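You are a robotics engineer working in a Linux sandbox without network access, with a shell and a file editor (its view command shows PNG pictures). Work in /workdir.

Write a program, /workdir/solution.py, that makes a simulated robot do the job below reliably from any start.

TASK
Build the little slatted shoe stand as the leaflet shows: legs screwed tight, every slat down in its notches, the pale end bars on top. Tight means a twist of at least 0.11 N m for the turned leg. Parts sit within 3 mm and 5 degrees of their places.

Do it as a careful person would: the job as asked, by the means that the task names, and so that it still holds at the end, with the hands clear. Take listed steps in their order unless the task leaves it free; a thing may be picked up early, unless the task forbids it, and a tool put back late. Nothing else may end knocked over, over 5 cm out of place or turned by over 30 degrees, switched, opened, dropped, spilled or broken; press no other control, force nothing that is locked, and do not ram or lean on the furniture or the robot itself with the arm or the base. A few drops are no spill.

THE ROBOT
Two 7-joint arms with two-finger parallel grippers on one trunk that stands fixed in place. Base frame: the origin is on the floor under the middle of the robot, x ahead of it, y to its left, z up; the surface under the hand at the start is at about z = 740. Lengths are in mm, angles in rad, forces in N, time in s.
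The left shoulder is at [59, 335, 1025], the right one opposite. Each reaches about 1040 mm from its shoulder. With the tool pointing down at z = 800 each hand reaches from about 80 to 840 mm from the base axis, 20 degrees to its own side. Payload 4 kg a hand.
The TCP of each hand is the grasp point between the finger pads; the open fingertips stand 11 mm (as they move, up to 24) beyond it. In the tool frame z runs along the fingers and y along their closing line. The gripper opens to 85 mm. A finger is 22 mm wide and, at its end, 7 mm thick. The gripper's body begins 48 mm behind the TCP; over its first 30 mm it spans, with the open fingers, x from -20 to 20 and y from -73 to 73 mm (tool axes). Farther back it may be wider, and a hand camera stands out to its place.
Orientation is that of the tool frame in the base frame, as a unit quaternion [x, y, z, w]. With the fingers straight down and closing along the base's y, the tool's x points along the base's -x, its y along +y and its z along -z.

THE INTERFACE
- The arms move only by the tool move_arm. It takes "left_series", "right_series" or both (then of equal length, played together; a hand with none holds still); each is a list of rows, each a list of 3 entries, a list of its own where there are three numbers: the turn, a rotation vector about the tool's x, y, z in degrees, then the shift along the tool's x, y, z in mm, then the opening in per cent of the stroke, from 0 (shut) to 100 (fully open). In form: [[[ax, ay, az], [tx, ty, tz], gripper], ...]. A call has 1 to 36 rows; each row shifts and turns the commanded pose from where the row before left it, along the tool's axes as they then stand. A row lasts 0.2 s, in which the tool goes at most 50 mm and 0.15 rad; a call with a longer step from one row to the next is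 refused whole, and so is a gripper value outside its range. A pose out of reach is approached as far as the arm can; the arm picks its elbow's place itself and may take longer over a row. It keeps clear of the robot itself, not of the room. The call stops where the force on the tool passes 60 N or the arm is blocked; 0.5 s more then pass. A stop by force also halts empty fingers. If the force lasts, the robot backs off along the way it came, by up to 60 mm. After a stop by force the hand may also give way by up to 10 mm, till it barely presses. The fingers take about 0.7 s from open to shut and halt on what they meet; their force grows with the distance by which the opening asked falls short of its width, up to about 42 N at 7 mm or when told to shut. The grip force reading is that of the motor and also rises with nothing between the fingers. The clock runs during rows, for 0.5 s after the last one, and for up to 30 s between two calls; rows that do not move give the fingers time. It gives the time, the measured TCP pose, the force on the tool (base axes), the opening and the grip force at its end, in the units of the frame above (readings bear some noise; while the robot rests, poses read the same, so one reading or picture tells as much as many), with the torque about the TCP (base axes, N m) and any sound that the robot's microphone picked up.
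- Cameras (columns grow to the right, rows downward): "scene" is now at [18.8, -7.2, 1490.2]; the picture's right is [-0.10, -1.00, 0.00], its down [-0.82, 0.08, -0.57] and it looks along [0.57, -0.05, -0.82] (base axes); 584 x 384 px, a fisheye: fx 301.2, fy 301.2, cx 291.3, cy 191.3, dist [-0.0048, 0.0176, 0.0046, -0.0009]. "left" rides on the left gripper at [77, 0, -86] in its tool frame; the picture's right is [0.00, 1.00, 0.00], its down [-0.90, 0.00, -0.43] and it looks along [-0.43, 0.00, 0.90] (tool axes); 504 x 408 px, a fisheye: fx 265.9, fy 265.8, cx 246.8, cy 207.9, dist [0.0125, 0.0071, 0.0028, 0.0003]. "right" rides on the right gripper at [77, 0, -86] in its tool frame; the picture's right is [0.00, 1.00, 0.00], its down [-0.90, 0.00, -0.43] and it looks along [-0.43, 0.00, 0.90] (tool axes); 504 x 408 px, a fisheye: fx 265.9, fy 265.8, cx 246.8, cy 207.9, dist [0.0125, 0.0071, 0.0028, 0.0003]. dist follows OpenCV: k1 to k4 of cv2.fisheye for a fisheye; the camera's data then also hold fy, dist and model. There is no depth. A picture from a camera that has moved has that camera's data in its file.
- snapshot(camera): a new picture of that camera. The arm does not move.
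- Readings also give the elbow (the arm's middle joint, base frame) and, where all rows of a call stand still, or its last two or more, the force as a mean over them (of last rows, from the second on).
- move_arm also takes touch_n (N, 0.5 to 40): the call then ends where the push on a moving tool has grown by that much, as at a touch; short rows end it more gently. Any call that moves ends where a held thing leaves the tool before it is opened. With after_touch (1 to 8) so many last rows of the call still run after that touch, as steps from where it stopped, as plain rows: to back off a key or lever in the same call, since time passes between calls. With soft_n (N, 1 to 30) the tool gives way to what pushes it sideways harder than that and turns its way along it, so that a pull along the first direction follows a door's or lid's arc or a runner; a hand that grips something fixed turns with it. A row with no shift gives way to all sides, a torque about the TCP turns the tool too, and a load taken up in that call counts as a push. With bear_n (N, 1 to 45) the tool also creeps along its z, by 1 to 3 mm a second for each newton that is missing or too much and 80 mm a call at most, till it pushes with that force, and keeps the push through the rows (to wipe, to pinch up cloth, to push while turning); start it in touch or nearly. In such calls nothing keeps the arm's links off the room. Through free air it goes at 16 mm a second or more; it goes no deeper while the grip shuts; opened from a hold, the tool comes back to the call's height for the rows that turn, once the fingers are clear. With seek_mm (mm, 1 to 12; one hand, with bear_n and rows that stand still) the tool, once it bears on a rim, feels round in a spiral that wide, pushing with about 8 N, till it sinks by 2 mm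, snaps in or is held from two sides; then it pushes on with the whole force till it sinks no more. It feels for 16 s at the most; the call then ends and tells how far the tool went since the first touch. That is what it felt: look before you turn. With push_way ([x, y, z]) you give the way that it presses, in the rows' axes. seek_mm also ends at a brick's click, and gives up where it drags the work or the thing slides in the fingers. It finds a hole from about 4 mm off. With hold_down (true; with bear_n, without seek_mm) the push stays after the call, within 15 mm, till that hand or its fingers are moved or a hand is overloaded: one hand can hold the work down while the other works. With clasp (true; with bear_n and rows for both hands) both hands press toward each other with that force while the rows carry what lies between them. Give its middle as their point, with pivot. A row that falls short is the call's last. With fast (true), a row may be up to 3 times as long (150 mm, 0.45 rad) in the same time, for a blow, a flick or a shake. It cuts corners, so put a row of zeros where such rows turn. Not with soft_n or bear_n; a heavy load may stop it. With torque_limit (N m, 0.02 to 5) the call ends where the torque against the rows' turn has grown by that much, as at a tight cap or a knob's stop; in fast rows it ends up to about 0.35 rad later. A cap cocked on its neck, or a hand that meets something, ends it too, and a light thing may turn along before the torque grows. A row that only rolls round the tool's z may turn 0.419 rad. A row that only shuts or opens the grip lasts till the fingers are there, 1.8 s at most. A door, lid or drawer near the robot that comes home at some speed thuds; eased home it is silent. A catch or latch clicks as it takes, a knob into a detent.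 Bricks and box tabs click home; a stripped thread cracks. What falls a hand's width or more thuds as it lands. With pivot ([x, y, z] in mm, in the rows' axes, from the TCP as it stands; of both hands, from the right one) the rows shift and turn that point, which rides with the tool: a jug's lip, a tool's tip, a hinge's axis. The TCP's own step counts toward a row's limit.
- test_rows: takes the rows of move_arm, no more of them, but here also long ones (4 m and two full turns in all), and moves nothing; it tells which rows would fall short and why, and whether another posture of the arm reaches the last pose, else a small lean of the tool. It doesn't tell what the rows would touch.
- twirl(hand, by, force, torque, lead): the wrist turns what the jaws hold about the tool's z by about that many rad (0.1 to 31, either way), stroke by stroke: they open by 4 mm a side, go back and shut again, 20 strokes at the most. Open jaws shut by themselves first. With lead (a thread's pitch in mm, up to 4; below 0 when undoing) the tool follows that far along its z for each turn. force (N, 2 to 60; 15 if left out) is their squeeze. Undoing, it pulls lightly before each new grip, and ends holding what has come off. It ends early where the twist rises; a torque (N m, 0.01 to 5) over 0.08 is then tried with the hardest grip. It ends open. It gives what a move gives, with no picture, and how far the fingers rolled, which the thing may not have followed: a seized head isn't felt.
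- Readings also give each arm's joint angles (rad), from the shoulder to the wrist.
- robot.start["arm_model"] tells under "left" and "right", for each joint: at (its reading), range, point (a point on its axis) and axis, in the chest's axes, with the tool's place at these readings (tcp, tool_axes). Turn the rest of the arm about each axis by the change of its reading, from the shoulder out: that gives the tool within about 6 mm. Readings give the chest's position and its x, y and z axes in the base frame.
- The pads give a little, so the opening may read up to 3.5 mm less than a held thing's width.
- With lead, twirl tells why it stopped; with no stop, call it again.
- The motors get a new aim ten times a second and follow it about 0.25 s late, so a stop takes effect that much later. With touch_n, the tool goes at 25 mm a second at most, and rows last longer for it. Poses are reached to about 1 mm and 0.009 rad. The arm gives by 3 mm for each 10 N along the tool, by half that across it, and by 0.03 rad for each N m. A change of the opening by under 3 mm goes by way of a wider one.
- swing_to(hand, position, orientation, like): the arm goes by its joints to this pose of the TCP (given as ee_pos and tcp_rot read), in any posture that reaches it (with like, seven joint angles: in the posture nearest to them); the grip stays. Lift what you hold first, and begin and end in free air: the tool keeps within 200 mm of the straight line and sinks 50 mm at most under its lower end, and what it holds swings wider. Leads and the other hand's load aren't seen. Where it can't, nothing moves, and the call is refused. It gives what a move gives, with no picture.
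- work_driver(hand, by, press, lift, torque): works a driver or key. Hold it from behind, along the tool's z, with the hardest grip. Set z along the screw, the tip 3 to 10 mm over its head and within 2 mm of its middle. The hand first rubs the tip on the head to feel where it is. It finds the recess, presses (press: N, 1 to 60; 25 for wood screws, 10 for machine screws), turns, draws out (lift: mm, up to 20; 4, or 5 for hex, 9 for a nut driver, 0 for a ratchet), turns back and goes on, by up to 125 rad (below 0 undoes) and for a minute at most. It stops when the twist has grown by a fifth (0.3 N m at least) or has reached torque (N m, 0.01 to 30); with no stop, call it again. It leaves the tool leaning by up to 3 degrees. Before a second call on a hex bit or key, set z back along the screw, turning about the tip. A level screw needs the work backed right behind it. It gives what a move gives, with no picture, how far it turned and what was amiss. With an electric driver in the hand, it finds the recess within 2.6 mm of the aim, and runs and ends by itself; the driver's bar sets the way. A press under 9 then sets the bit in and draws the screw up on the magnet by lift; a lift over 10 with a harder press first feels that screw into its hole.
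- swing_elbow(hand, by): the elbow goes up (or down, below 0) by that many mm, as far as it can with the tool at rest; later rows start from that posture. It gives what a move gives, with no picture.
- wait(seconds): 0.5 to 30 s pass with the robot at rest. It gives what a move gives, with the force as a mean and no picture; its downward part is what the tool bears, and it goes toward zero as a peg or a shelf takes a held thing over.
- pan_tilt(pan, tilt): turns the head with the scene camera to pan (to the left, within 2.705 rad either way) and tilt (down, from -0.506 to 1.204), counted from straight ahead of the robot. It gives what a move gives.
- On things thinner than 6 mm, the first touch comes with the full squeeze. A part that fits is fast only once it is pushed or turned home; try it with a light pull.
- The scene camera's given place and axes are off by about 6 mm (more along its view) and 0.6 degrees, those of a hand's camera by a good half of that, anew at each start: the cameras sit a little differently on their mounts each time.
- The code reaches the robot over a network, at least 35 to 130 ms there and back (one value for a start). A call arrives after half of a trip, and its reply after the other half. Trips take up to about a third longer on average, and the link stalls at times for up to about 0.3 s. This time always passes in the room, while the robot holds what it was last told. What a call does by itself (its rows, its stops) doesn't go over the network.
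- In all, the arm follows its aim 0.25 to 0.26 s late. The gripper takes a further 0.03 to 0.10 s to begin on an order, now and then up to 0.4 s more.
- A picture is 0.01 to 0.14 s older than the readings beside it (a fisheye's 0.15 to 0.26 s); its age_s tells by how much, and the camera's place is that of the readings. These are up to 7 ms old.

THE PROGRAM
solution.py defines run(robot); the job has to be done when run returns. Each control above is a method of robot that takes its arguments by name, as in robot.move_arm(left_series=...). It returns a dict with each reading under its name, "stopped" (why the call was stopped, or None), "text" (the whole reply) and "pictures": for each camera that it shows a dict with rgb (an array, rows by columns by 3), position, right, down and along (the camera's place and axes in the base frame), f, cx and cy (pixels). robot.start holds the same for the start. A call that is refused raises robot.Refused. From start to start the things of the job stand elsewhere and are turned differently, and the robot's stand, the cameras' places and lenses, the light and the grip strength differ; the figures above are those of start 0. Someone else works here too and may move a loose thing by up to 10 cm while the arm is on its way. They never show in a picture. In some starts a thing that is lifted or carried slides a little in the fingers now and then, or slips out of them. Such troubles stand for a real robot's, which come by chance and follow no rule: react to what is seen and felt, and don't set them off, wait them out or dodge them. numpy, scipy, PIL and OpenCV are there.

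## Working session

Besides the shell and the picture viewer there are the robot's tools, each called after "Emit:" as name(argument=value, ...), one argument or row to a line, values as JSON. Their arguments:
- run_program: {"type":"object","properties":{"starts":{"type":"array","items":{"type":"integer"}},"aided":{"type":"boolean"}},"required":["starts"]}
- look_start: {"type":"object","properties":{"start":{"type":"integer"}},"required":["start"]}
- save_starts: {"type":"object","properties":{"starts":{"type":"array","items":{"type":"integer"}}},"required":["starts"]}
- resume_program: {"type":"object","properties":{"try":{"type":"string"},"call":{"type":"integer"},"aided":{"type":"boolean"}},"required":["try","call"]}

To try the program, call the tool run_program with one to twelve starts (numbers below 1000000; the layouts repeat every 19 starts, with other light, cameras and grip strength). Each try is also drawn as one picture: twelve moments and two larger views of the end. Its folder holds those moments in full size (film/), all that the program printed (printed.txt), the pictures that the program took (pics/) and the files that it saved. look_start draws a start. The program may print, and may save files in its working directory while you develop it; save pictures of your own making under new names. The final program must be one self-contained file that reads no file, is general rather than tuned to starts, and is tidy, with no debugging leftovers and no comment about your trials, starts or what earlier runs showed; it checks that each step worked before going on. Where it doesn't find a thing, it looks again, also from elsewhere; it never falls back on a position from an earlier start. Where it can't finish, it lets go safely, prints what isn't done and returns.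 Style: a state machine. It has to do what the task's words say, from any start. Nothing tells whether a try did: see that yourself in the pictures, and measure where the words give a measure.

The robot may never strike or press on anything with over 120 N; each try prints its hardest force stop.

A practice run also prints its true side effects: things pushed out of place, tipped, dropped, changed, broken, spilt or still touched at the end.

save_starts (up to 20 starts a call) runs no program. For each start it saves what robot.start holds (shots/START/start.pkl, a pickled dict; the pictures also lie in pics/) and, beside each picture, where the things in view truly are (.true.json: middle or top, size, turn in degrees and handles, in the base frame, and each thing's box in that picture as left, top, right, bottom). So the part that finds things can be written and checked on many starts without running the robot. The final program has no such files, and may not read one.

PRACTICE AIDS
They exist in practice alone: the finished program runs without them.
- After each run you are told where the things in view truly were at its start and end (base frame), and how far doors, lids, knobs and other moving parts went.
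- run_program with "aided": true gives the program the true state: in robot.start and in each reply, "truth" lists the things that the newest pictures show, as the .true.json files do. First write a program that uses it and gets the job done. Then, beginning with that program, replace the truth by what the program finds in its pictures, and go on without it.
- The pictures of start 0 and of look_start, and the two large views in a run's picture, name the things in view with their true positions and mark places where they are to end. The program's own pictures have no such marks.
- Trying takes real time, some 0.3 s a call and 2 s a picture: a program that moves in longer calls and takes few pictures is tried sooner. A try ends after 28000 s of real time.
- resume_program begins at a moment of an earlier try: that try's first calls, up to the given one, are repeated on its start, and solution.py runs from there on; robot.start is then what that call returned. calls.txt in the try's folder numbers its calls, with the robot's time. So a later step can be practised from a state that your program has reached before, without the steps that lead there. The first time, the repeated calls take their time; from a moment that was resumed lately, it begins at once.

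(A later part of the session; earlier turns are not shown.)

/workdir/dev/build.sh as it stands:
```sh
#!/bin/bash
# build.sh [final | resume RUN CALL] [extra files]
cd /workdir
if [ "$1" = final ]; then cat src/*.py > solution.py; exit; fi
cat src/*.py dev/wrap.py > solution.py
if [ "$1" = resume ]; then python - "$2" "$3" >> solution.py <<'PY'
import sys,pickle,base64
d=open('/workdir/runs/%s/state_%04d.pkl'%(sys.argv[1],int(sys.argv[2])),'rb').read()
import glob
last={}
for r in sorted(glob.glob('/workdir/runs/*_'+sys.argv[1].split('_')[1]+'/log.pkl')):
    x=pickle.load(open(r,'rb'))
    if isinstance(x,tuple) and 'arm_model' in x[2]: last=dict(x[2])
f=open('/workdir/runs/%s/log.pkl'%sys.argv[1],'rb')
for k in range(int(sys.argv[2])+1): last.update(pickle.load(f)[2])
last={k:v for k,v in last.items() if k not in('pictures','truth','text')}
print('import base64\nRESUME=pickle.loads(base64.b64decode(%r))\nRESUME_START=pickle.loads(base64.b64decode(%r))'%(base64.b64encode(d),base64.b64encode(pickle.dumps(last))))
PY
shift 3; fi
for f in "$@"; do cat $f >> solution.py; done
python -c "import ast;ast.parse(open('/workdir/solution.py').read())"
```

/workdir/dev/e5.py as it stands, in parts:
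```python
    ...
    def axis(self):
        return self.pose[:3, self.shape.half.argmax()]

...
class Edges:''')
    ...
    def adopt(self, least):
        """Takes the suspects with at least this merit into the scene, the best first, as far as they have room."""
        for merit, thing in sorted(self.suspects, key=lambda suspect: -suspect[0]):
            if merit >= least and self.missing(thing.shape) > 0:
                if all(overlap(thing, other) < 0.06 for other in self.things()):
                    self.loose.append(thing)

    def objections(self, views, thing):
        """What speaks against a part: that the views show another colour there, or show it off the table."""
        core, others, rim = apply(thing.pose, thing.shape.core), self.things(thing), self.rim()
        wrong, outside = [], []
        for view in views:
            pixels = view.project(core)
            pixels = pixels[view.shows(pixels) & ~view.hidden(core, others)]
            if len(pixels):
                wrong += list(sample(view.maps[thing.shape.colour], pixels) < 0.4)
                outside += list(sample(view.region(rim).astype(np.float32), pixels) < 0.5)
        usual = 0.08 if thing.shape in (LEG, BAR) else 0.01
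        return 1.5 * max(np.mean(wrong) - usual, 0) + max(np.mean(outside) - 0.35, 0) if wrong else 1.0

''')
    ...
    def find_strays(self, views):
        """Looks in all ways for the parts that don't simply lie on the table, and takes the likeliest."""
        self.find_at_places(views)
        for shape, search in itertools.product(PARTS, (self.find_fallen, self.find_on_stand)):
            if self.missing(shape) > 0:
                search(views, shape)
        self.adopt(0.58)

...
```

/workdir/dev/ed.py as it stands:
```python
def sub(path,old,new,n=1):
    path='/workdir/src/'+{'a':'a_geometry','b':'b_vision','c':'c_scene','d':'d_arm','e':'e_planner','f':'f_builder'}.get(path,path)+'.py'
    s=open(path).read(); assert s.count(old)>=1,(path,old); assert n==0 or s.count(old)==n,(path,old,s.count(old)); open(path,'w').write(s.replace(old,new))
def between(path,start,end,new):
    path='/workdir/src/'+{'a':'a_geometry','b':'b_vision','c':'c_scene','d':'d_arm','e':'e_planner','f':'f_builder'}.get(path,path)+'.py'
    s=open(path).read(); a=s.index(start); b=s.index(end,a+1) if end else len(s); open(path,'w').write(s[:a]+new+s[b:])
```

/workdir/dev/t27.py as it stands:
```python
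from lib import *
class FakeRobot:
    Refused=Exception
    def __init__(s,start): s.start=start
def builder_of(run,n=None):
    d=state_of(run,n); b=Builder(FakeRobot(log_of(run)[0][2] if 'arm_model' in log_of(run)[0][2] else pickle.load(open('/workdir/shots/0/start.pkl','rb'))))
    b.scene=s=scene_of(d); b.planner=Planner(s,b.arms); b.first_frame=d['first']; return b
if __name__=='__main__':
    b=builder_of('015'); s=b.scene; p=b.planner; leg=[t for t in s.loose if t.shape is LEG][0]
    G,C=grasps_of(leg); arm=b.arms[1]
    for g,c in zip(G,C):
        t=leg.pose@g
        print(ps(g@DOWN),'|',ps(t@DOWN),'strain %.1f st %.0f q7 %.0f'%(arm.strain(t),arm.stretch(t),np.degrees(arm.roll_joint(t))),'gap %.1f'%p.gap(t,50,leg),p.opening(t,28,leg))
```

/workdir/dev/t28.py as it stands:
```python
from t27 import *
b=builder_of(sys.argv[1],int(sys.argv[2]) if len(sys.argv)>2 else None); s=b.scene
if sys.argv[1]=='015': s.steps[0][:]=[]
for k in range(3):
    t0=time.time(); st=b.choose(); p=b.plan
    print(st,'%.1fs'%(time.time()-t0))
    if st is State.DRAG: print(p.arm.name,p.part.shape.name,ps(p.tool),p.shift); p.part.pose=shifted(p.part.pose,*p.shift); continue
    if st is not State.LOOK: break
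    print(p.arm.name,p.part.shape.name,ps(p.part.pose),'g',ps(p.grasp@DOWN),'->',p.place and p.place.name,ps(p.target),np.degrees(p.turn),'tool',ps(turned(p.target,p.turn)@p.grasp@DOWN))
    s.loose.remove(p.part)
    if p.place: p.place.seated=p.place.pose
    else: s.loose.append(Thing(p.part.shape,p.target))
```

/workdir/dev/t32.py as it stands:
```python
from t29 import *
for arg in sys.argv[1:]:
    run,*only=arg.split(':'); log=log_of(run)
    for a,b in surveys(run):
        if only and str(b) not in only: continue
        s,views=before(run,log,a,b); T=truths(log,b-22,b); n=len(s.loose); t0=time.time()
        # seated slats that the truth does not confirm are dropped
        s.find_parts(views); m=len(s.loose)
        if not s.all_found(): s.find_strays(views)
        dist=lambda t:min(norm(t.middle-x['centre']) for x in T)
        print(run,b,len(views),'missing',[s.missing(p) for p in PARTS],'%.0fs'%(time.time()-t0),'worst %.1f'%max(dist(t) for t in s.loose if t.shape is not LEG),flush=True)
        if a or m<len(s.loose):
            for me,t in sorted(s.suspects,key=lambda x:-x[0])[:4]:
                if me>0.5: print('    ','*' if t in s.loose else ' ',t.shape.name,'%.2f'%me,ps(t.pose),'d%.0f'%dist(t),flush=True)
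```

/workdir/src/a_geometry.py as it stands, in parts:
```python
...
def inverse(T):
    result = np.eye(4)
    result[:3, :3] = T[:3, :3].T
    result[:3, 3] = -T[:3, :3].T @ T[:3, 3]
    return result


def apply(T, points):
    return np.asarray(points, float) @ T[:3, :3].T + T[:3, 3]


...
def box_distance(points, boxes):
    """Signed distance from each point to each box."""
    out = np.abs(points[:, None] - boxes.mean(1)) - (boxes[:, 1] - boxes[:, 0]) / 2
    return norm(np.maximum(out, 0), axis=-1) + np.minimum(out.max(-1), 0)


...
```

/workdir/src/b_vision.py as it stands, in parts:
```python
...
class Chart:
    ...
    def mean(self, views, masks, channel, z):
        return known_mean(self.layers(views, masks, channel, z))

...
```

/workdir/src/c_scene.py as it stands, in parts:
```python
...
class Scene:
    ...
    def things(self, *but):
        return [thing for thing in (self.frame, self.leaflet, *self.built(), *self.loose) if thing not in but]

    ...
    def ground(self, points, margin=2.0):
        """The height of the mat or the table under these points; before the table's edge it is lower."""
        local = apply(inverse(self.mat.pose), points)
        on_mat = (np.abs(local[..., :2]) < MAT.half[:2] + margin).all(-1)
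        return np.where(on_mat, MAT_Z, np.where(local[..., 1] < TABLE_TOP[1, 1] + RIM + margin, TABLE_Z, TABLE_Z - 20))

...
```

```bash
cd /workdir/dev; export OMP_NUM_THREADS=1; (timeout 280 python t11.py 0 4 > o1.txt 2>&1 &) ; timeout 280 python t28.py 017_start3 163 2>&1 | tail -12; sleep 20; cut -c1-150 o1.txt
```

```text
State.LOOK 1.8s
right slat 549.0 -103.9 782.3 | 20.0 18.7 19.6 g -16.2 0.0 21.5 | 180.0 10.0 0.0 -> None 743.1 -346.7 756.0 | 90.2 0.0 -0.0 180.0 tool 743.1 -330.5 777.5 | 90.2 10.0 0.0
State.LOOK 0.7s
right slat 389.8 -226.5 756.0 | 0.2 0.0 0.0 g -12.0 -0.0 20.0 | 180.0 -0.0 0.0 -> lower slat 1 565.1 -117.6 789.0 | 179.4 0.0 0.0 180.0 tool 553.1 -117.5 809.0 | 179.4 -0.0 -0.0
State.LOOK 0.6s
right slat 366.8 -30.4 756.0 | 23.8 0.0 0.0 g 12.0 0.0 20.0 | 0.0 -0.0 0.0 -> lower slat 3 566.1 -17.7 789.0 | 179.4 0.0 0.0 180.0 tool 578.1 -17.8 809.0 | -0.6 0.0 0.0
start 0
  right lower slat 1  from  439 -159 g 12.0 0.0 20.0 | 0.0 -0.0 0.0 op 48 st 433 617 q7  146  149 n8 zmax 848  0.6s 0.0s
  right lower slat 2  from  439  -94 g 12.0 0.0 20.0 | 0.0 -0.0 0.0 op 48 st 464 637 q7  138  145 n8 zmax 843  0.5s 0.0s
  right lower slat 3  from  439  -28 g 12.0 0.0 20.0 | 0.0 -0.0 0.0 op 48 st 501 659 q7  132  141 n8 zmax 843  0.4s 0.0s
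  right lower slat 4  from  439   38 g -12.0 -0.0 20.0 | 180.0 -0.0 0.0 op 48 st 527 665 q7  -56  -44 n8 zmax 843  0.4s 0.0s
  left  lower slat 5  from  439  104 g 12.0 0.0 20.0 | 0.0 -0.0 0.0 op 48 st 459 631 q7  139  146 n8 zmax 894  0.3s 0.0s
  right @468,-437     from  622 -242 g 0.0 -0.0 20.5 | 180.0 -0.0 0.0 op 50 st 574 425 q7  -19    4 n10 zmax 841  2.3s 0.0s
  left  leg 4         from  550  273 g 0.0 0.0 122.0 | -150.0 -0.0 0.0 op 50 st 519 680 q7  -47  -58 n8 zmax 1050  0.4s 0.0s
  left  @442,-17      from  694  297 g 0.0 0.0 122.0 | -150.0 -0.0 0.0 op 50 st 655 544 q7  -43  -53 n14 zmax 1050  0.4s 0.0s
  right leg 3         from  442  -17 g 0.0 0.0 122.0 | -150.0 -0.0 0.0 op 50 st 521 669 q7   70   65 n11 zmax 943  0.3s 0.0s
  left  leg 2         from  568  388 g 0.0 0.0 122.0 | -150.0 -0.0 0.0 op 50 st 535 572 q7  -34  -32 n10 zmax 943  0.3s 0.0s
  left  @442,-17      from  752  283 g -3.6 0.0 121.5 | 180.0 15.0 0.0 op 50 st 628 463 q7  -15  -25 n15 zmax 1089  0.5s 0.0s
  right leg 1         from  442  -17 g 0.0 0.0 122.0 | -150.0 -0.0 0.0 op 50 st 521 561 q7   70   61 n8 zmax 943  0.2s 0.0s
  right rail 1        from  542 -369 g 0.0 -0.0 20.0 | 180.0 -0.0 0.0 op 52 st 488 631 q7   -6 -133 n14 zmax 999  0.4s 0.0s
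  right rail 2        from  547 -516 g -26.2 0.0 21.5 | 0.0 -10.0 0.0 op 52 st 486 698 q7 -129 -121 n18 zmax 1001  0.3s 0.0s
  right upper slat 1  from  440 -226 g -12.0 -0.0 20.0 | 180.0 -0.0 0.0 op 48 st 389 630 q7  -26  -31 n10 zmax 995  0.3s 0.0s
  right upper slat 3  from  456  185 g -12.0 -0.0 20.0 | 180.0 -0.0 0.0 op 48 st 648 664 q7  -46  -39 n12 zmax 995  0.2s 0.0s
  right upper slat 2  from  440 -292 g -12.0 -0.0 20.0 | 180.0 -0.0 0.0 op 48 st 376 646 q7  -17  -35 n12 zmax 995  0.2s 0.0s
  left  upper slat 6  from  447  292 g 12.0 0.0 20.0 | 0.0 -0.0 0.0 op 48 st 383 642 q7  -15  -34 n11 zmax 995  0.1s 0.0s
  left  upper slat 5  from  439  368 g -12.0 -0.0 20.0 | 180.0 -0.0 0.0 op 48 st 375 660 q7   -5  -38 n14 zmax 995  0.1s 0.0s
  left  @467,403      from  479  465 g -12.0 -23.0 0.0 | 180.0 -0.0 -90.0 op 36 st 433 423 q7    7  -30 n8 zmax 806  0.5s 0.0s
  left  upper slat 4  from  467  403 g 12.0 0.0 20.0 | 0.0 -0.0 0.0 op 48 st 406 681 q7   -0  -41 n15 zmax 995  0.1s 0.0s
  right end bar 1     from  704 -310 g -0.0 0.0 23.0 | 0.0 -0.0 0.0 op 50 st 648 631 q7  -16  -27 n9 zmax 998  0.1s 0.0s
  right end bar 2     from  468 -437 g 8.2 0.0 22.8 | 0.0 20.0 0.0 op 50 st 315 683 q7    9  -57 n20 zmax 997  0.0s 0.0s
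State.INSPECT
start 4
  right lower slat 5  from  351   55 g 12.0 0.0 20.0 | 0.0 -0.0 0.0 op 48 st 499 604 q7  124  132 n7 zmax 916  0.8s 0.0s
  right lower slat 1  from  335 -208 g 12.0 0.0 20.0 | 0.0 -0.0 0.0 op 48 st 321 507 q7  146  150 n8 zmax 848  0.6s 0.0s
  right lower slat 2  from  336 -143 g 12.0 0.0 20.0 | 0.0 -0.0 0.0 op 48 st 353 526 q7  136  145 n8 zmax 843  0.5s 0.0s
  right lower slat 3  from  336  -77 g 12.0 0.0 20.0 | 0.0 -0.0 0.0 op 48 st 393 549 q7  128  140 n8 zmax 843  0.4s 0.0s
  right lower slat 4  from  337  -11 g 12.0 0.0 20.0 | 0.0 -0.0 0.0 op 48 st 440 575 q7  122  136 n8 zmax 843  0.4s 0.0s
  right @714,-367     from  519 -291 g 0.0 -0.0 20.5 | 180.0 -0.0 0.0 op 50 st 467 660 q7  -16   -7 n9 zmax 1005  1.8s 0.0s
  left  leg 4         from  644  209 g -0.0 -0.0 122.0 | 60.0 -0.0 0.0 op 50 st 621 608 q7   98   84 n7 zmax 996  0.3s 0.0s
  right leg 3         from  458  192 g 0.0 0.0 122.0 | -150.0 -0.0 0.0 op 50 st 679 565 q7  -33  -23 n15 zmax 943  0.2s 0.0s
  left  leg 2         from  568  340 g 0.0 0.0 122.0 | -150.0 -0.0 0.0 op 50 st 534 510 q7  -39  -42 n11 zmax 1050  0.2s 0.0s
  left  leg 1         from  462  380 g 0.0 0.0 122.0 | -150.0 -0.0 0.0 op 50 st 436 707 q7  -34  -34 n20 zmax 1090  0.2s 0.0s
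  right rail 2        from  440 -418 g 0.0 -0.0 20.0 | 180.0 -0.0 0.0 op 52 st 396 624 q7    2   52 n14 zmax 999  0.3s 0.0s
  right rail 1        from  439 -483 g 0.0 -0.0 20.0 | 180.0 -0.0 0.0 op 52 st 414 528 q7   11 -134 n15 zmax 999  0.2s 0.0s
  right upper slat 1  from  337 -275 g -12.0 -0.0 20.0 | 180.0 -0.0 0.0 op 48 st 280 528 q7  -23  -30 n10 zmax 995  0.4s 0.0s
  right upper slat 6  from  337  121 g 12.0 0.0 20.0 | 0.0 -0.0 0.0 op 48 st 545 647 q7  112  131 n10 zmax 995  0.3s 0.0s
  right upper slat 2  from  337 -341 g -12.0 -0.0 20.0 | 180.0 -0.0 0.0 op 48 st 273 543 q7  -10  -35 n12 zmax 995  0.2s 0.0s
  left  upper slat 5  from  349  380 g -12.0 -0.0 20.0 | 180.0 -0.0 0.0 op 48 st 290 606 q7   -3  -47 n15 zmax 995  0.4s 0.0s
  left  upper slat 4  from  323  209 g -12.0 -0.0 20.0 | 180.0 -0.0 0.0 op 32 st 312 648 q7  149  131 n13 zmax 995  0.3s 0.0s
  left  upper slat 3  from  337  253 g -12.0 -0.0 20.0 | 180.0 -0.0 0.0 op 48 st 287 658 q7  -27  -53 n14 zmax 995  0.1s 0.0s
  right end bar 1     from  520 -353 g 0.0 -0.0 23.0 | 180.0 -0.0 0.0 op 50 st 466 531 q7   -8  -25 n9 zmax 997  0.2s 0.0s
  right end bar 2     from  714 -367 g -0.0 0.0 23.0 | 0.0 -0.0 0.0 op 50 st 660 666 q7   -7  -53 n17 zmax 1053  0.1s 0.0s
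State.INSPECT
```

```bash
cd /workdir/dev; export OMP_NUM_THREADS=1; cat t29.py; python - <<'E'
from ed import *
sub('c','''        """What speaks against a part: that the views show another colour there, or show it off the table."""
''','''        """What speaks against a part: that the views show another colour there or no table, or that it floats."""
''')
sub('c','''        return 1.5 * max(np.mean(wrong) - usual, 0) + max(np.mean(outside) - 0.35, 0) if wrong else 1.0
''','''        if not wrong:
            return 1.0
        return 1.5 * max(np.mean(wrong) - usual, 0) + max(np.mean(outside) - 0.35, 0) + 0.15 * self.floats(thing)

    def floats(self, thing):
        """Whether a part lacks anything to rest on, on one side of its middle or the other."""
        points = thing.skin
        room = points[:, 2] - self.ground(points)
        for other in self.things(thing):
            room = np.minimum(room, box_distance(apply(inverse(other.pose), points), other.shape.bulk).min(1))
        places = (points[room < 4] - thing.middle)[:, :2] @ thing.axis[:2]
        return not places.min(initial=np.inf) < 10 or not places.max(initial=-np.inf) > -10
''')
E
(timeout 560 python t32.py 017_start3 017_start9 > o1.txt 2>&1 &) ; timeout 560 python t32.py 017_start6 017_start14 > o2.txt 2>&1; sleep 5; cat o1.txt o2.txt
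```

```text
from cmp import *
import re
def surveys(run):
    txt=open('/workdir/runs/%s/debug.txt'%run).read(); a=0; out=[]
    for m in re.finditer(r'== #(\d+) \S+ \S+ survey|>> #(\d+) loose',txt):
        if m.group(1): a=int(m.group(1))
        else: out.append((a,int(m.group(2))))
    return out
def before(run,log,a,b):
    """scene as it was before the survey, with the stand as found after it"""
    d=state_of(run,b); s=scene_of(d)
    if a==0: s.loose=[]
    else:
        old=scene_of(state_of(run,a)); s.loose=[t for t in s.loose if any(o.shape is t.shape and norm(o.middle-t.middle)<3 for o in old.loose) and (t.shape is LEG or min(norm(t.middle-x['centre']) for x in truths(log,b-22,b))<4)]
    vs=views_of(run,d['mounts'],range(a+1,b+1))[0]
    return s,[v for v in vs.values() if v.camera!='scene']
if __name__=='__main__':
  for run in sys.argv[1:]:
    log=log_of(run)
    for a,b in surveys(run):
        s,views=before(run,log,a,b); T=truths(log,b-22,b)
        def adopt(views,shape,guesses,freedom):
            thing=Thing(shape,guesses[0])
            if any(overlap(thing,o)>0.15 for o in s.things()): return
            f=s.measure(views,thing,guesses,freedom); thing.pose=tidied(shape,f.pose)
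            if f.score<0.45 or f.count<50 or any(overlap(thing,o)>=0.05 for o in s.things()): return
            d=min(norm(thing.middle-t['centre']) for t in T); su,di=s.testimony(views,thing)
            ok=d<4 or (shape is LEG and f.score>0.6)
            print(run,b,len(views),stage,shape.name.replace(' ',''),'T' if d<4 else '?' if shape is LEG else 'G','%.2f %d %.2f %.2f'%(f.score,f.count,su,di),ps(thing.pose),'d%.0f'%d,flush=True)
            if ok and s.missing(shape)>0 and stage=='L' and a==0: s.loose.append(thing)
        s.adopt=adopt; stage='L'; s.find_parts(views)
        stage='F'
        for sh in PARTS:
            if s.missing(sh)>0: s.find_fallen(views,sh)
017_start3 49 22 missing [0, 0, 0, 0] 28s worst 2.0
017_start3 163 32 missing [0, 0, 0, 0] 27s worst 1.9
     * slat 0.87 548.2 -104.2 782.3 | 20.0 20.8 19.2 d2
017_start3 237 12 missing [0, 0, 0, 0] 20s worst 1.9
     * slat 0.81 543.8 -136.6 790.1 | -165.1 -25.5 -78.3 d2
       slat 0.51 555.6 -117.2 789.9 | 176.5 6.8 3.2 d19
017_start3 334 32 missing [0, 0, 0, 0] 24s worst 2.0
     * slat 0.85 568.3 -119.9 804.0 | 179.4 -9.1 2.9 d2
     * slat 0.84 543.6 -143.8 791.8 | -165.4 -28.3 -86.8 d2
017_start9 49 22 missing [0, 0, 0, 0] 27s worst 1.6
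017_start9 104 12 missing [0, 0, 0, 0] 19s worst 1.4
     * slat 0.82 504.5 41.0 779.7 | -145.1 -21.7 -0.6 d1
017_start9 200 32 missing [0, 0, 0, 0] 29s worst 1.8
     * slat 0.86 503.7 41.1 779.9 | -145.4 -21.8 -1.1 d1
     * slat 0.83 497.2 -66.2 779.5 | -1.5 21.4 -1.0 d1
       slat 0.64 507.7 45.5 774.2 | 32.3 5.0 19.2 d7
       slat 0.61 501.1 -65.0 785.1 | 178.7 -9.5 -1.0 d7
017_start6 49 22 missing [0, 0, 0, 0] 26s worst 1.0
017_start6 86 12 missing [0, 0, 0, 0] 4s worst 0.9
017_start6 141 12 missing [0, 0, 0, 0] 20s worst 1.1
     * slat 0.89 465.6 -10.2 783.0 | -162.7 23.7 6.7 d1
017_start6 237 32 missing [0, 0, 0, 0] 29s worst 1.1
     * slat 0.90 464.5 -10.5 782.4 | -163.1 23.0 7.7 d1
     * slat 0.82 544.4 79.6 780.8 | -1.4 22.8 -0.5 d1
017_start6 352 12 missing [0, 0, 0, 0] 5s worst 1.1
     * leg 0.94 606.9 398.5 749.0 | -0.0 -0.0 0.0 d115
017_start14 49 22 missing [0, 0, 0, 0] 25s worst 1.8
017_start14 86 12 missing [0, 0, 0, 0] 4s worst 1.8
017_start14 177 12 missing [0, 0, 0, 0] 13s worst 1.7
     * slat 0.88 566.7 32.5 791.5 | -178.7 -0.4 -12.5 d1
017_start14 329 32 missing [0, 0, 0, 0] 32s worst 1.7
     * leg 0.85 468.7 -133.6 763.8 | -178.5 -90.0 180.0 d171
     * slat 0.81 564.2 29.5 803.0 | 0.8 -0.1 -3.5 d2
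017_start14 453 32 missing [0, 0, 0, 0] 29s worst 1.8
     * leg 0.94 467.6 251.5 749.0 | -0.0 0.0 -0.0 d1
     * slat 0.82 564.1 29.8 802.5 | 0.8 -0.2 -3.8 d2
       slat 0.59 671.3 7.1 795.7 | 90.0 -2.0 3.0 d108
```

```bash
cd /workdir/dev; python - <<'E'
from ed import *
sub('c','self.adopt(0.58)','self.adopt(0.66)')
E
./build.sh
```

```text
(no output)
```

Emit:
run_program(
  starts=[17,18,22,25,28,33,27,30],
  aided=true,
)

```text
start 17: the program ran to its end; ended at 977 s after 318 calls; force stops 0; side effects: none; picture: runs/018_start17/film.png
truly, at the start (base frame, mm): notched rail middle [591.0, -318.0, 760.0], turned 0.0 degrees; pale end bar middle [671.0, -192.0, 755.0], turned 0.0 degrees; notched rail middle [622.0, -438.0, 759.0], turned -175.0 degrees; pale end bar middle [717.0, -246.0, 755.0], turned -8.0 degrees; slat middle [702.0, 465.0, 756.0], turned -158.0 degrees; slat middle [490.0, 390.0, 756.0], turned -19.0 degrees; slat middle [564.0, 471.0, 756.0], turned -1.0 degrees; slat middle [424.0, 363.0, 756.0], turned -175.0 degrees; slat middle [488.0, 154.0, 756.0], turned -90.0 degrees; slat middle [488.0, 88.0, 756.0], turned -90.0 degrees; slat middle [488.0, 22.0, 756.0], turned -90.0 degrees; slat middle [488.0, -44.0, 756.0], turned -90.0 degrees; slat middle [488.0, -110.0, 756.0], turned -90.0 degrees; slat middle [488.0, -176.0, 756.0], turned -90.0 degrees; slat middle [488.0, -242.0, 756.0], turned -90.0 degrees; turned leg middle [805.0, 311.0, 828.0], turned 175.0 degrees
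truly, at the end (base frame, mm): notched rail middle [572.0, 45.0, 918.0], turned -96.0 degrees; pale end bar middle [466.0, -25.0, 755.0], turned 90.0 degrees; notched rail middle [624.0, -464.0, 751.0], turned -178.0 degrees; pale end bar middle [717.0, -246.0, 755.0], turned -8.0 degrees; slat middle [702.0, 465.0, 756.0], turned -158.0 degrees; slat middle [490.0, 390.0, 756.0], turned -19.0 degrees; slat middle [564.0, 471.0, 756.0], turned -1.0 degrees; slat middle [424.0, 363.0, 756.0], turned -175.0 degrees; slat middle [643.0, 138.0, 789.0], turned -96.0 degrees; slat middle [638.0, 88.0, 789.0], turned -96.0 degrees; slat middle [631.0, 38.0, 789.0], turned -96.0 degrees; slat middle [626.0, -11.0, 789.0], turned -96.0 degrees; slat middle [621.0, -61.0, 789.0], turned -97.0 degrees; slat middle [488.0, -176.0, 756.0], turned -90.0 degrees; slat middle [488.0, -242.0, 756.0], turned -90.0 degrees; turned leg middle [589.0, 194.0, 869.0], turned 175.0 degrees
[   298 s] drawing the frame by [-28.  -8.] mm
[   320 s] drawing the frame by [-4.  0.] mm
[   975 s] look: the rail isn't where it was
[   975 s] survey: the right arm has no free way to its goal
[   975 s] survey: the right arm has no free way to its goal
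[   975 s] survey: the right arm has no free way to its goal
[   975 s] survey: the right arm has no free way to its goal
[   975 s] survey: the right arm has no free way to its goal
[   975 s] survey: the right arm has no free way to its goal
[   975 s] survey: the right arm has no free way to its goal
[   975 s] survey: the right arm has no free way to its goal
[   975 s] survey: the right arm has no free way to its goal
[   975 s] survey: the right arm has no free way to its goal
[   975 s] survey: the right arm has no free way to its goal
[   975 s] survey: the right arm has no free way to its goal
[   975 s] survey: the right arm has no free way to its goal
[   975 s] survey: the right arm has no free way to its goal
[   975 s] survey: the right arm has no free way to its goal
[   975 s] survey: the right arm has no free way to its goal
[   975 s] finish: the right arm has no free way to its goal
[   976 s] not done: rail 2, upper slat 1, upper slat 2, upper slat 3, upper slat

start 18: the program ran to its end; ended at 1339 s after 509 calls; force stops 0; side effects: none; picture: runs/018_start18/film.png
truly, at the start (base frame, mm): notched rail middle [556.0, -394.0, 760.0], turned -7.0 degrees; pale end bar middle [621.0, -242.0, 755.0], turned 0.0 degrees; notched rail middle [551.0, -493.0, 757.0], turned -3.0 degrees; pale end bar middle [621.0, -304.0, 755.0], turned 0.0 degrees; slat middle [438.0, 368.0, 756.0], turned -90.0 degrees; slat middle [415.0, 300.0, 756.0], turned 90.0 degrees; slat middle [438.0, 236.0, 756.0], turned -90.0 degrees; slat middle [438.0, 170.0, 756.0], turned -90.0 degrees; slat middle [438.0, 104.0, 756.0], turned -90.0 degrees; slat middle [438.0, 38.0, 756.0], turned -90.0 degrees; slat middle [438.0, -28.0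, 756.0], turned -90.0 degrees; slat middle [438.0, -94.0, 756.0], turned -90.0 degrees; slat middle [438.0, -160.0, 756.0], turned -90.0 degrees; slat middle [438.0, -226.0, 756.0], turned -90.0 degrees; slat middle [438.0, -292.0, 756.0], turned -90.0 degrees; turned leg middle [719.0, 349.0, 828.0], turned -80.0 degrees
truly, at the end (base frame, mm): notched rail middle [560.0, -18.0, 918.0], turned -90.0 degrees; pale end bar middle [620.0, 131.0, 936.0], turned -179.0 degrees; notched rail middle [681.0, -18.0, 918.0], turned 90.0 degrees; pale end bar middle [622.0, -168.0, 936.0], turned 0.0 degrees; slat middle [622.0, 4.0, 931.0], turned -90.0 degrees; slat middle [619.0, 48.0, 931.0], turned 90.0 degrees; slat middle [621.0, 91.0, 931.0], turned -90.0 degrees; slat middle [621.0, -41.0, 931.0], turned -90.0 degrees; slat middle [619.0, 81.0, 789.0], turned -89.0 degrees; slat middle [620.0, 31.0, 789.0], turned -90.0 degrees; slat middle [620.0, -18.0, 789.0], turned -90.0 degrees; slat middle [621.0, -68.0, 789.0], turned -90.0 degrees; slat middle [621.0, -118.0, 789.0], turned -90.0 degrees; slat middle [621.0, -128.0, 931.0], turned -90.0 degrees; slat middle [622.0, -84.0, 931.0], turned -90.0 degrees; turned leg middle [681.0, -168.0, 869.0], turned -135.0 degrees
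[   194 s] grasp: the fingers shut at 0 mm, not at 26 mm
[  1339 s] the shoe stand is built

start 22: the program ran to its end; ended at 1556 s after 851 calls; force stops 0; side effects: none; picture: runs/018_start22/film.png
truly, at the start (base frame, mm): notched rail middle [491.0, -369.0, 760.0], turned 0.0 degrees; pale end bar middle [571.0, -242.0, 755.0], turned 0.0 degrees; notched rail middle [507.0, -428.0, 760.0], turned -4.0 degrees; pale end bar middle [520.0, -530.0, 746.0], turned -11.0 degrees; slat middle [517.0, 346.0, 756.0], turned 94.0 degrees; slat middle [360.0, 338.0, 756.0], turned -77.0 degrees; slat middle [407.0, 255.0, 756.0], turned -85.0 degrees; slat middle [388.0, 170.0, 756.0], turned -90.0 degrees; slat middle [344.0, 121.0, 756.0], turned 89.0 degrees; slat middle [388.0, 38.0, 756.0], turned -90.0 degrees; slat middle [366.0, -30.0, 756.0], turned -67.0 degrees; slat middle [388.0, -94.0, 756.0], turned -90.0 degrees; slat middle [388.0, -160.0, 756.0], turned -90.0 degrees; slat middle [388.0, -226.0, 756.0], turned -90.0 degrees; slat middle [388.0, -292.0, 756.0], turned -90.0 degrees; turned leg middle [652.0, 367.0, 828.0], turned 178.0 degrees
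truly, at the end (base frame, mm): notched rail middle [491.0, -369.0, 760.0], turned 0.0 degrees; pale end bar middle [571.0, -242.0, 755.0], turned 0.0 degrees; notched rail middle [507.0, -428.0, 760.0], turned -4.0 degrees; pale end bar middle [520.0, -530.0, 746.0], turned -11.0 degrees; slat middle [517.0, 346.0, 756.0], turned 94.0 degrees; slat middle [360.0, 338.0, 756.0], turned -77.0 degrees; slat middle [407.0, 255.0, 756.0], turned -85.0 degrees; slat middle [388.0, 170.0, 756.0], turned -90.0 degrees; slat middle [344.0, 121.0, 756.0], turned 89.0 degrees; slat middle [388.0, 38.0, 756.0], turned -90.0 degrees; slat middle [366.0, -30.0, 756.0], turned -67.0 degrees; slat middle [388.0, -94.0, 756.0], turned -90.0 degrees; slat middle [388.0, -160.0, 756.0], turned -90.0 degrees; slat middle [388.0, -226.0, 756.0], turned -90.0 degrees; slat middle [388.0, -292.0, 756.0], turned -90.0 degrees; turned leg middle [652.0, 367.0, 828.0], turned 178.0 degrees
[    86 s] calibrate: the views of the frame don't agree
[   176 s] calibrate: the views of the frame don't agree
[   267 s] calibrate: the views of the frame don't agree
[   362 s] calibrate: the views of the frame don't agree
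[   451 s] calibrate: the views of the frame don't agree
[   542 s] calibrate: the views of the frame don't agree
[   630 s] calibrate: the views of the frame don't agree
[   721 s] calibrate: the views of the frame don't agree
[   811 s] calibrate: the views of the frame don't agree
[   902 s] calibrate: the views of the frame don't agree
[   994 s] calibrate: the views of the frame don't agree
[  1084 s] calibrate: the views of the frame don't agree
[  1173 s] calibrate: the views of the frame don't agree
[  1265 s] calibrate: the views of the frame don't agree
[  1354 s] calibrate: the views of the frame don't agree
[  1445 s] calibrate: the views of the frame don't agree
[  1536 s] calibrate: the views of the frame don't agree
[  1556 s] not done: lower slat 1, lower slat 2, lower slat 3, lower slat 4, lowe

start 25: the program ran to its end; ended at 1503 s after 583 calls; force stops 0; side effects: none; picture: runs/018_start25/film.png
truly, at the start (base frame, mm): notched rail middle [491.0, -269.0, 760.0], turned 0.0 degrees; pale end bar middle [571.0, -142.0, 755.0], turned 0.0 degrees; notched rail middle [583.0, -332.0, 760.0], turned -6.0 degrees; pale end bar middle [571.0, -204.0, 755.0], turned 0.0 degrees; slat middle [421.0, 444.0, 756.0], turned -9.0 degrees; slat middle [524.0, 364.0, 756.0], turned -168.0 degrees; slat middle [388.0, 336.0, 756.0], turned -90.0 degrees; slat middle [388.0, 270.0, 756.0], turned -90.0 degrees; slat middle [388.0, 204.0, 756.0], turned -90.0 degrees; slat middle [388.0, 138.0, 756.0], turned -90.0 degrees; slat middle [388.0, 72.0, 756.0], turned -90.0 degrees; slat middle [388.0, 6.0, 756.0], turned -90.0 degrees; slat middle [388.0, -60.0, 756.0], turned -90.0 degrees; slat middle [388.0, -126.0, 756.0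], turned -90.0 degrees; slat middle [405.0, -179.0, 756.0], turned -96.0 degrees; turned leg middle [557.0, 511.0, 828.0], turned -107.0 degrees
truly, at the end (base frame, mm): notched rail middle [631.0, 76.0, 918.0], turned 87.0 degrees; pale end bar middle [579.0, 229.0, 936.0], turned 177.0 degrees; notched rail middle [510.0, 82.0, 918.0], turned -93.0 degrees; pale end bar middle [564.0, -70.0, 936.0], turned -3.0 degrees; slat middle [573.0, 100.0, 931.0], turned -93.0 degrees; slat middle [569.0, 57.0, 931.0], turned 87.0 degrees; slat middle [575.0, 144.0, 931.0], turned -93.0 degrees; slat middle [577.0, 188.0, 931.0], turned -92.0 degrees; slat middle [576.0, 180.0, 789.0], turned -93.0 degrees; slat middle [573.0, 130.0, 789.0], turned -93.0 degrees; slat middle [571.0, 80.0, 789.0], turned -93.0 degrees; slat middle [568.0, 30.0, 789.0], turned -93.0 degrees; slat middle [566.0, -20.0, 789.0], turned -93.0 degrees; slat middle [568.0, 12.0, 931.0], turned -93.0 degrees; slat middle [565.0, -31.0, 931.0], turned -93.0 degrees; turned leg middle [518.0, 232.0, 869.0], turned -139.0 degrees
[   172 s] grasp: the fingers shut at 0 mm, not at 26 mm
[   461 s] insert: the leg has slid too far in the fingers
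[  1039 s] grasp: the rail slipped out of the right hand
[  1503 s] the shoe stand is built

start 28: the program ran to its end; ended at 1277 s after 459 calls; force stops 0; side effects: none; picture: runs/018_start28/film.png
truly, at the start (base frame, mm): notched rail middle [441.0, -369.0, 760.0], turned 0.0 degrees; pale end bar middle [521.0, -242.0, 755.0], turned 0.0 degrees; notched rail middle [476.0, -494.0, 759.0], turned 158.0 degrees; pale end bar middle [521.0, -304.0, 755.0], turned 0.0 degrees; slat middle [321.0, 418.0, 756.0], turned -38.0 degrees; slat middle [452.0, 409.0, 756.0], turned -126.0 degrees; slat middle [350.0, 282.0, 756.0], turned 48.0 degrees; slat middle [338.0, 170.0, 756.0], turned -90.0 degrees; slat middle [338.0, 104.0, 756.0], turned -90.0 degrees; slat middle [338.0, 38.0, 756.0], turned -90.0 degrees; slat middle [338.0, -28.0, 756.0], turned -90.0 degrees; slat middle [338.0, -94.0, 756.0], turned -90.0 degrees; slat middle [338.0, -160.0, 756.0], turned -90.0 degrees; slat middle [338.0, -226.0, 756.0], turned -90.0 degrees; slat middle [300.0, -266.0, 756.0], turned -88.0 degrees; turned leg middle [464.0, 243.0, 828.0], turned -175.0 degrees
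truly, at the end (base frame, mm): notched rail middle [579.0, -10.0, 918.0], turned 88.0 degrees; pale end bar middle [524.0, 141.0, 936.0], turned -2.0 degrees; notched rail middle [457.0, -6.0, 918.0], turned -92.0 degrees; pale end bar middle [514.0, -158.0, 936.0], turned -2.0 degrees; slat middle [518.0, 14.0, 931.0], turned -92.0 degrees; slat middle [519.0, -30.0, 931.0], turned -92.0 degrees; slat middle [521.0, 57.0, 931.0], turned 88.0 degrees; slat middle [521.0, 101.0, 931.0], turned -92.0 degrees; slat middle [521.0, 91.0, 789.0], turned -92.0 degrees; slat middle [520.0, 41.0, 789.0], turned -92.0 degrees; slat middle [517.0, -59.0, 789.0], turned -92.0 degrees; slat middle [515.0, -109.0, 789.0], turned -92.0 degrees; slat middle [518.0, -9.0, 789.0], turned -92.0 degrees; slat middle [516.0, -74.0, 931.0], turned -92.0 degrees; slat middle [513.0, -118.0, 931.0], turned -92.0 degrees; turned leg middle [573.0, -161.0, 869.0], turned 126.0 degrees
[  1278 s] the shoe stand is built

start 33: the program ran to its end; ended at 1343 s after 499 calls; force stops 0; side effects: none; picture: runs/018_start33/film.png
truly, at the start (base frame, mm): notched rail middle [567.0, -407.0, 760.0], turned 2.0 degrees; pale end bar middle [571.0, -292.0, 755.0], turned 0.0 degrees; notched rail middle [491.0, -484.0, 760.0], turned 0.0 degrees; pale end bar middle [571.0, -354.0, 755.0], turned 0.0 degrees; slat middle [388.0, 318.0, 756.0], turned -90.0 degrees; slat middle [575.0, 380.0, 756.0], turned -114.0 degrees; slat middle [389.0, 76.0, 756.0], turned -86.0 degrees; slat middle [388.0, 120.0, 756.0], turned -90.0 degrees; slat middle [504.0, 242.0, 756.0], turned -171.0 degrees; slat middle [347.0, -20.0, 756.0], turned -99.0 degrees; slat middle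 [388.0, -78.0, 756.0], turned -90.0 degrees; slat middle [388.0, -144.0, 756.0], turned -90.0 degrees; slat middle [388.0, -210.0, 756.0], turned -90.0 degrees; slat middle [388.0, -276.0, 756.0], turned -90.0 degrees; slat middle [487.0, -525.0, 756.0], turned 90.0 degrees; turned leg middle [442.0, 387.0, 828.0], turned -91.0 degrees
truly, at the end (base frame, mm): notched rail middle [630.0, -70.0, 918.0], turned 86.0 degrees; pale end bar middle [581.0, 84.0, 936.0], turned -4.0 degrees; notched rail middle [509.0, -62.0, 918.0], turned -94.0 degrees; pale end bar middle [560.0, -215.0, 936.0], turned -4.0 degrees; slat middle [574.0, 0.0, 931.0], turned -94.0 degrees; slat middle [573.0, -44.0, 931.0], turned -94.0 degrees; slat middle [570.0, -88.0, 931.0], turned -94.0 degrees; slat middle [567.0, -131.0, 931.0], turned -94.0 degrees; slat middle [578.0, 45.0, 931.0], turned 86.0 degrees; slat middle [573.0, -15.0, 789.0], turned -93.0 degrees; slat middle [570.0, -65.0, 789.0], turned -94.0 degrees; slat middle [567.0, -115.0, 789.0], turned -94.0 degrees; slat middle [564.0, -164.0, 789.0], turned -94.0 degrees; slat middle [577.0, 35.0, 789.0], turned -94.0 degrees; slat middle [562.0, -175.0, 931.0], turned 86.0 degrees; turned leg middle [520.0, 89.0, 869.0], turned -123.0 degrees
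[  1343 s] the shoe stand is built

start 27: the program ran to its end; ended at 1925 s after 793 calls; force stops 0; side effects: none; picture: runs/018_start27/film.png
truly, at the start (base frame, mm): notched rail middle [730.0, -426.0, 760.0], turned 2.0 degrees; pale end bar middle [671.0, -292.0, 755.0], turned 0.0 degrees; notched rail middle [550.0, -552.0, 758.0], turned 15.0 degrees; pale end bar middle [671.0, -354.0, 755.0], turned 0.0 degrees; slat middle [692.0, 388.0, 756.0], turned -152.0 degrees; slat middle [448.0, 240.0, 756.0], turned 72.0 degrees; slat middle [597.0, 334.0, 756.0], turned 175.0 degrees; slat middle [493.0, 152.0, 756.0], turned 114.0 degrees; slat middle [488.0, 54.0, 756.0], turned -90.0 degrees; slat middle [455.0, -19.0, 756.0], turned 95.0 degrees; slat middle [488.0, -78.0, 756.0], turned -90.0 degrees; slat middle [488.0, -144.0, 756.0], turned -90.0 degrees; slat middle [488.0, -210.0, 756.0], turned -90.0 degrees; slat middle [488.0, -276.0, 756.0], turned -90.0 degrees; slat middle [488.0, -342.0, 756.0], turned -90.0 degrees; turned leg middle [514.0, 316.0, 828.0], turned 179.0 degrees
truly, at the end (base frame, mm): notched rail middle [558.0, -44.0, 918.0], turned -97.0 degrees; pale end bar middle [635.0, 98.0, 936.0], turned 173.0 degrees; notched rail middle [678.0, -58.0, 918.0], turned 83.0 degrees; pale end bar middle [601.0, -200.0, 936.0], turned -6.0 degrees; slat middle [621.0, -29.0, 931.0], turned -97.0 degrees; slat middle [631.0, 58.0, 931.0], turned 83.0 degrees; slat middle [624.0, 15.0, 931.0], turned 83.0 degrees; slat middle [624.0, -1.0, 789.0], turned 83.0 degrees; slat middle [615.0, -73.0, 931.0], turned 83.0 degrees; slat middle [630.0, 48.0, 789.0], turned 83.0 degrees; slat middle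 [618.0, -50.0, 789.0], turned -97.0 degrees; slat middle [612.0, -99.0, 789.0], turned -97.0 degrees; slat middle [606.0, -150.0, 789.0], turned -97.0 degrees; slat middle [610.0, -116.0, 931.0], turned -97.0 degrees; slat middle [605.0, -160.0, 931.0], turned -96.0 degrees; turned leg middle [541.0, -192.0, 869.0], turned -82.0 degrees
[   126 s] grasp: the fingers met something on the way down
[   333 s] insert: the slat slipped out of the left hand
[   429 s] drawing the frame by [-28.  12.] mm
[   454 s] drawing the frame by [-12.   4.] mm
[   778 s] screw: leg 3 doesn't come tight
solution.py:1817: UserWarning: Gimbal lock detected. Setting third angle to zero since it is not possible to uniquely determine all angles.
  state = handlers[state]()
[  1137 s] insert: the leg has slid too far in the fingers
[  1200 s] insert: the leg has slid too far in the fingers
[  1925 s] the shoe stand is built

start 30: the program ran to its end; ended at 1289 s after 466 calls; force stops 0; side effects: none; picture: runs/018_start30/film.png
truly, at the start (base frame, mm): notched rail middle [441.0, -419.0, 760.0], turned 0.0 degrees; pale end bar middle [521.0, -292.0, 755.0], turned 0.0 degrees; notched rail middle [495.0, -564.0, 757.0], turned -164.0 degrees; pale end bar middle [521.0, -354.0, 755.0], turned 0.0 degrees; slat middle [338.0, 318.0, 756.0], turned -90.0 degrees; slat middle [304.0, 408.0, 754.0], turned 112.0 degrees; slat middle [338.0, 186.0, 756.0], turned -90.0 degrees; slat middle [538.0, 208.0, 756.0], turned -6.0 degrees; slat middle [363.0, 88.0, 756.0], turned 175.0 degrees; slat middle [338.0, -12.0, 756.0], turned -90.0 degrees; slat middle [338.0, -78.0, 756.0], turned -90.0 degrees; slat middle [338.0, -144.0, 756.0], turned -90.0 degrees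; slat middle [338.0, -210.0, 756.0], turned -90.0 degrees; slat middle [338.0, -276.0, 756.0], turned -90.0 degrees; slat middle [345.0, -352.0, 756.0], turned -103.0 degrees; turned leg middle [630.0, 341.0, 828.0], turned -173.0 degrees
truly, at the end (base frame, mm): notched rail middle [569.0, -60.0, 918.0], turned 87.0 degrees; pale end bar middle [516.0, 93.0, 936.0], turned -3.0 degrees; notched rail middle [448.0, -54.0, 918.0], turned -93.0 degrees; pale end bar middle [502.0, -207.0, 936.0], turned -3.0 degrees; slat middle [513.0, 8.0, 931.0], turned -93.0 degrees; slat middle [507.0, -79.0, 931.0], turned 88.0 degrees; slat middle [513.0, 43.0, 789.0], turned -93.0 degrees; slat middle [513.0, 52.0, 931.0], turned -93.0 degrees; slat middle [510.0, -36.0, 931.0], turned -93.0 degrees; slat middle [511.0, -7.0, 789.0], turned -93.0 degrees; slat middle [507.0, -107.0, 789.0], turned -93.0 degrees; slat middle [505.0, -156.0, 789.0], turned -93.0 degrees; slat middle [508.0, -57.0, 789.0], turned -93.0 degrees; slat middle [503.0, -167.0, 931.0], turned -93.0 degrees; slat middle [506.0, -122.0, 931.0], turned -93.0 degrees; turned leg middle [562.0, -209.0, 869.0], turned 95.0 degrees
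[  1289 s] the shoe stand is built
```

```bash
cd /workdir; grep -E "^>>" runs/018_start17/debug.txt | head -30 | cut -c1-150; tail -n 75 runs/018_start17/debug.txt | head -42 | cut -c1-220
```

```text
>> #49 loose: 11 x slat, 4 x leg, 2 x rail, 2 x end bar
>> #67 lower slat 5 is in
>> #85 lower slat 4 is in
>> #103 lower slat 3 is in
>> #122 lower slat 1 is in
>> #140 lower slat 2 is in
>> #140 drawing the frame by [-28.  -8.] mm
>> #151 drawing the frame by [-4.  0.] mm
>> #175 a end bar is set down to be taken anew
>> #196 leg 4 is in
>> #209 a leg is set down to be taken anew
>> #230 leg 3 is in
>> #244 a leg is set down to be taken anew
>> #264 leg 2 is in
>> #277 a leg is set down to be taken anew
>> #297 leg 1 is in
>> #315 rail 1 is in
>> #317 look: the rail isn't where it was
>> #317 survey: the right arm has no free way to its goal
>> #317 survey: the right arm has no free way to its goal
>> #317 survey: the right arm has no free way to its goal
>> #317 survey: the right arm has no free way to its goal
>> #317 survey: the right arm has no free way to its goal
>> #317 survey: the right arm has no free way to its goal
>> #317 survey: the right arm has no free way to its goal
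>> #317 survey: the right arm has no free way to its goal
>> #317 survey: the right arm has no free way to its goal
>> #317 survey: the right arm has no free way to its goal
>> #317 survey: the right arm has no free way to its goal
>> #317 survey: the right arm has no free way to its goal
   #297 fit leg 0.60 n80 556.0 -103.5 788.7 | 83.5 0.1 -0.1  moved -0.12 0.13 -0.26 | -0.09 0.11 -0.00
   seat leg 1 True -0.12 0.13 -0.26 | -0.09 0.11 -0.00
>> #297 leg 1 is in
== #297 t=931 real=911 choose 
== #297 t=931 real=912 look right rail -> rail 1 part 591.1 -317.3 760.0 | -0.1 0.0 -0.0 grasp 22.0 -0.0 20.0 | 180.0 -0.0 0.0 open 52
   #300 fit rail 0.85 n150 591.5 -316.6 760.2 | -0.1 0.4 1.4  moved 0.41 0.64 0.19 | 1.43 0.41 -0.03
   #300 fit rail 0.82 n151 591.4 -316.8 760.0 | -0.1 0.0 0.0  moved -0.14 -0.17 0.00 | 0.00 0.01 -0.00
== #300 t=942 real=917 grasp 
   #303 feel False tool-goal [ 1.23  0.12 -0.1 ] rot [-0.12  0.12 -0.2 ] F [0.8 0.  0.6] T [-0.04  0.04  0.  ] z 779.9 stretch 556 q7 0/-12
== #305 t=951 real=922 measure 
   #306 measure 0.83 23.6 -1.1 -20.2 | -179.7 0.4 0.0 change -0.33 1.07 0.12 | -0.00 0.31 0.30 mid [ 592.08 -316.07  790.07] truth ([592.0, -317.0, 790.0], 0.0, [779.0, 801.0])
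== #306 t=951 real=924 insert 
   #308 as_before 0.77 23.6 0.0 -20.2 | -180.0 0.4 0.0 change -0.59 0.13 0.36 | -0.00 -0.23 0.11 mid [572.43  45.64 968.74] truth ([572.0, 46.0, 969.0], -96.0, [957.0, 980.0])
   #308 fit frame 0.87 n219 632.4 39.1 787.0 | 83.4 0.0 -0.0  moved 0.20 0.38 0.00 | -0.00 -0.00 -0.11
   #311 feel True tool-goal [-0.04 -0.93  5.34] rot [ 0.   -0.27 -0.11] F [-0.2 -0.3 -0.3] T [0.03 0.03 0.02] z 938.7 stretch 660 q7 -122/-142
== #311 t=965 real=937 verify 
   #315 fit frame 0.86 n310 632.3 39.2 787.0 | 83.4 0.0 -0.0  moved 0.13 0.09 0.00 | -0.00 -0.00 -0.05
   #315 fit rail 0.85 n133 572.6 46.3 918.4 | -96.4 0.5 0.0  moved -0.16 0.28 0.43 | 0.02 0.47 0.24
   seat rail 1 True -0.16 -0.12 0.43 | 0.02 0.47 0.24
>> #315 rail 1 is in
== #315 t=969 real=940 choose 
== #315 t=969 real=940 look right rail -> rail 2 part 622.1 -436.5 758.9 | -175.1 1.3 -14.9 grasp -8.2 0.0 22.3 | 0.0 -20.0 0.0 open 52
   #317 fit rail 0.11 n223 622.0 -435.9 759.0 | -175.4 1.9 -12.3  moved 0.08 -0.63 -0.07 | 2.65 0.61 -0.18
>> #317 look: the rail isn't where it was
== #317 t=975 real=944 recover 
== #317 t=975 real=944 survey 
>> #317 survey: the right arm has no free way to its goal
== #317 t=975 real=944 recover 
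== #317 t=975 real=944 survey 
>> #317 survey: the right arm has no free way to its goal
== #317 t=975 real=944 recover 
== #317 t=975 real=944 survey 
>> #317 survey: the right arm has no free way to its goal
== #317 t=975 real=944 recover 
== #317 t=975 real=944 survey 
>> #317 survey: the right arm has no free way to its goal
== #317 t=975 real=944 recover 
== #317 t=975 real=944 survey 
>> #317 survey: the right arm has no free way to its goal
== #317 t=975 real=944 recover 
== #317 t=975 real=944 survey 
>> #317 survey: the right arm has no free way to its goal
```

```bash
cd /workdir; head -20 runs/018_start22/debug.txt | cut -c1-200; ls runs/018_start22/pics | head -30; du -sh runs; df -h /workdir | tail -1
```

```text
== #0 t=0 real=0 calibrate 
   #4 fit frame 0.83 n371 564.3 -18.4 787.0 | 89.3 0.0 -0.0  moved -1.36 -14.26 0.00 | -0.00 0.00 -0.68
>> #49 calibrate: the views of the frame don't agree
== #49 t=86 real=109 recover 
== #49 t=86 real=109 calibrate 
   #53 fit frame 0.82 n371 564.4 -18.0 787.0 | 89.3 0.0 -0.0  moved -0.97 -14.37 0.00 | -0.00 0.00 -0.65
>> #99 calibrate: the views of the frame don't agree
== #99 t=176 real=218 recover 
== #99 t=176 real=218 calibrate 
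   #103 fit frame 0.82 n363 564.3 -18.2 787.0 | 89.4 0.0 -0.0  moved -1.16 -14.30 0.00 | -0.00 0.00 -0.58
>> #149 calibrate: the views of the frame don't agree
== #149 t=267 real=298 recover 
== #149 t=267 real=298 calibrate 
   #153 fit frame 0.82 n371 564.3 -18.1 787.0 | 89.4 0.0 -0.0  moved -1.06 -14.28 0.00 | -0.00 0.00 -0.59
>> #199 calibrate: the views of the frame don't agree
== #199 t=362 real=369 recover 
== #199 t=362 real=369 calibrate 
   #203 fit frame 0.83 n371 564.3 -18.1 787.0 | 89.4 0.0 -0.0  moved -1.14 -14.27 0.00 | -0.00 0.00 -0.59
>> #249 calibrate: the views of the frame don't agree
== #249 t=451 real=445 recover 
000_left.json
000_left.png
000_right.json
000_right.png
000_scene.json
000_scene.png
006_scene.json
006_scene.png
008_right.json
008_right.png
011_right.json
011_right.png
013_right.json
013_right.png
016_right.json
016_right.png
018_right.json
018_right.png
021_right.json
021_right.png
023_right.json
023_right.png
026_right.json
026_right.png
028_right.json
028_right.png
031_right.json
031_right.png
033_right.json
033_right.png
5.1G	runs
/dev/vda        252G  6.5G   75G   9% /
```

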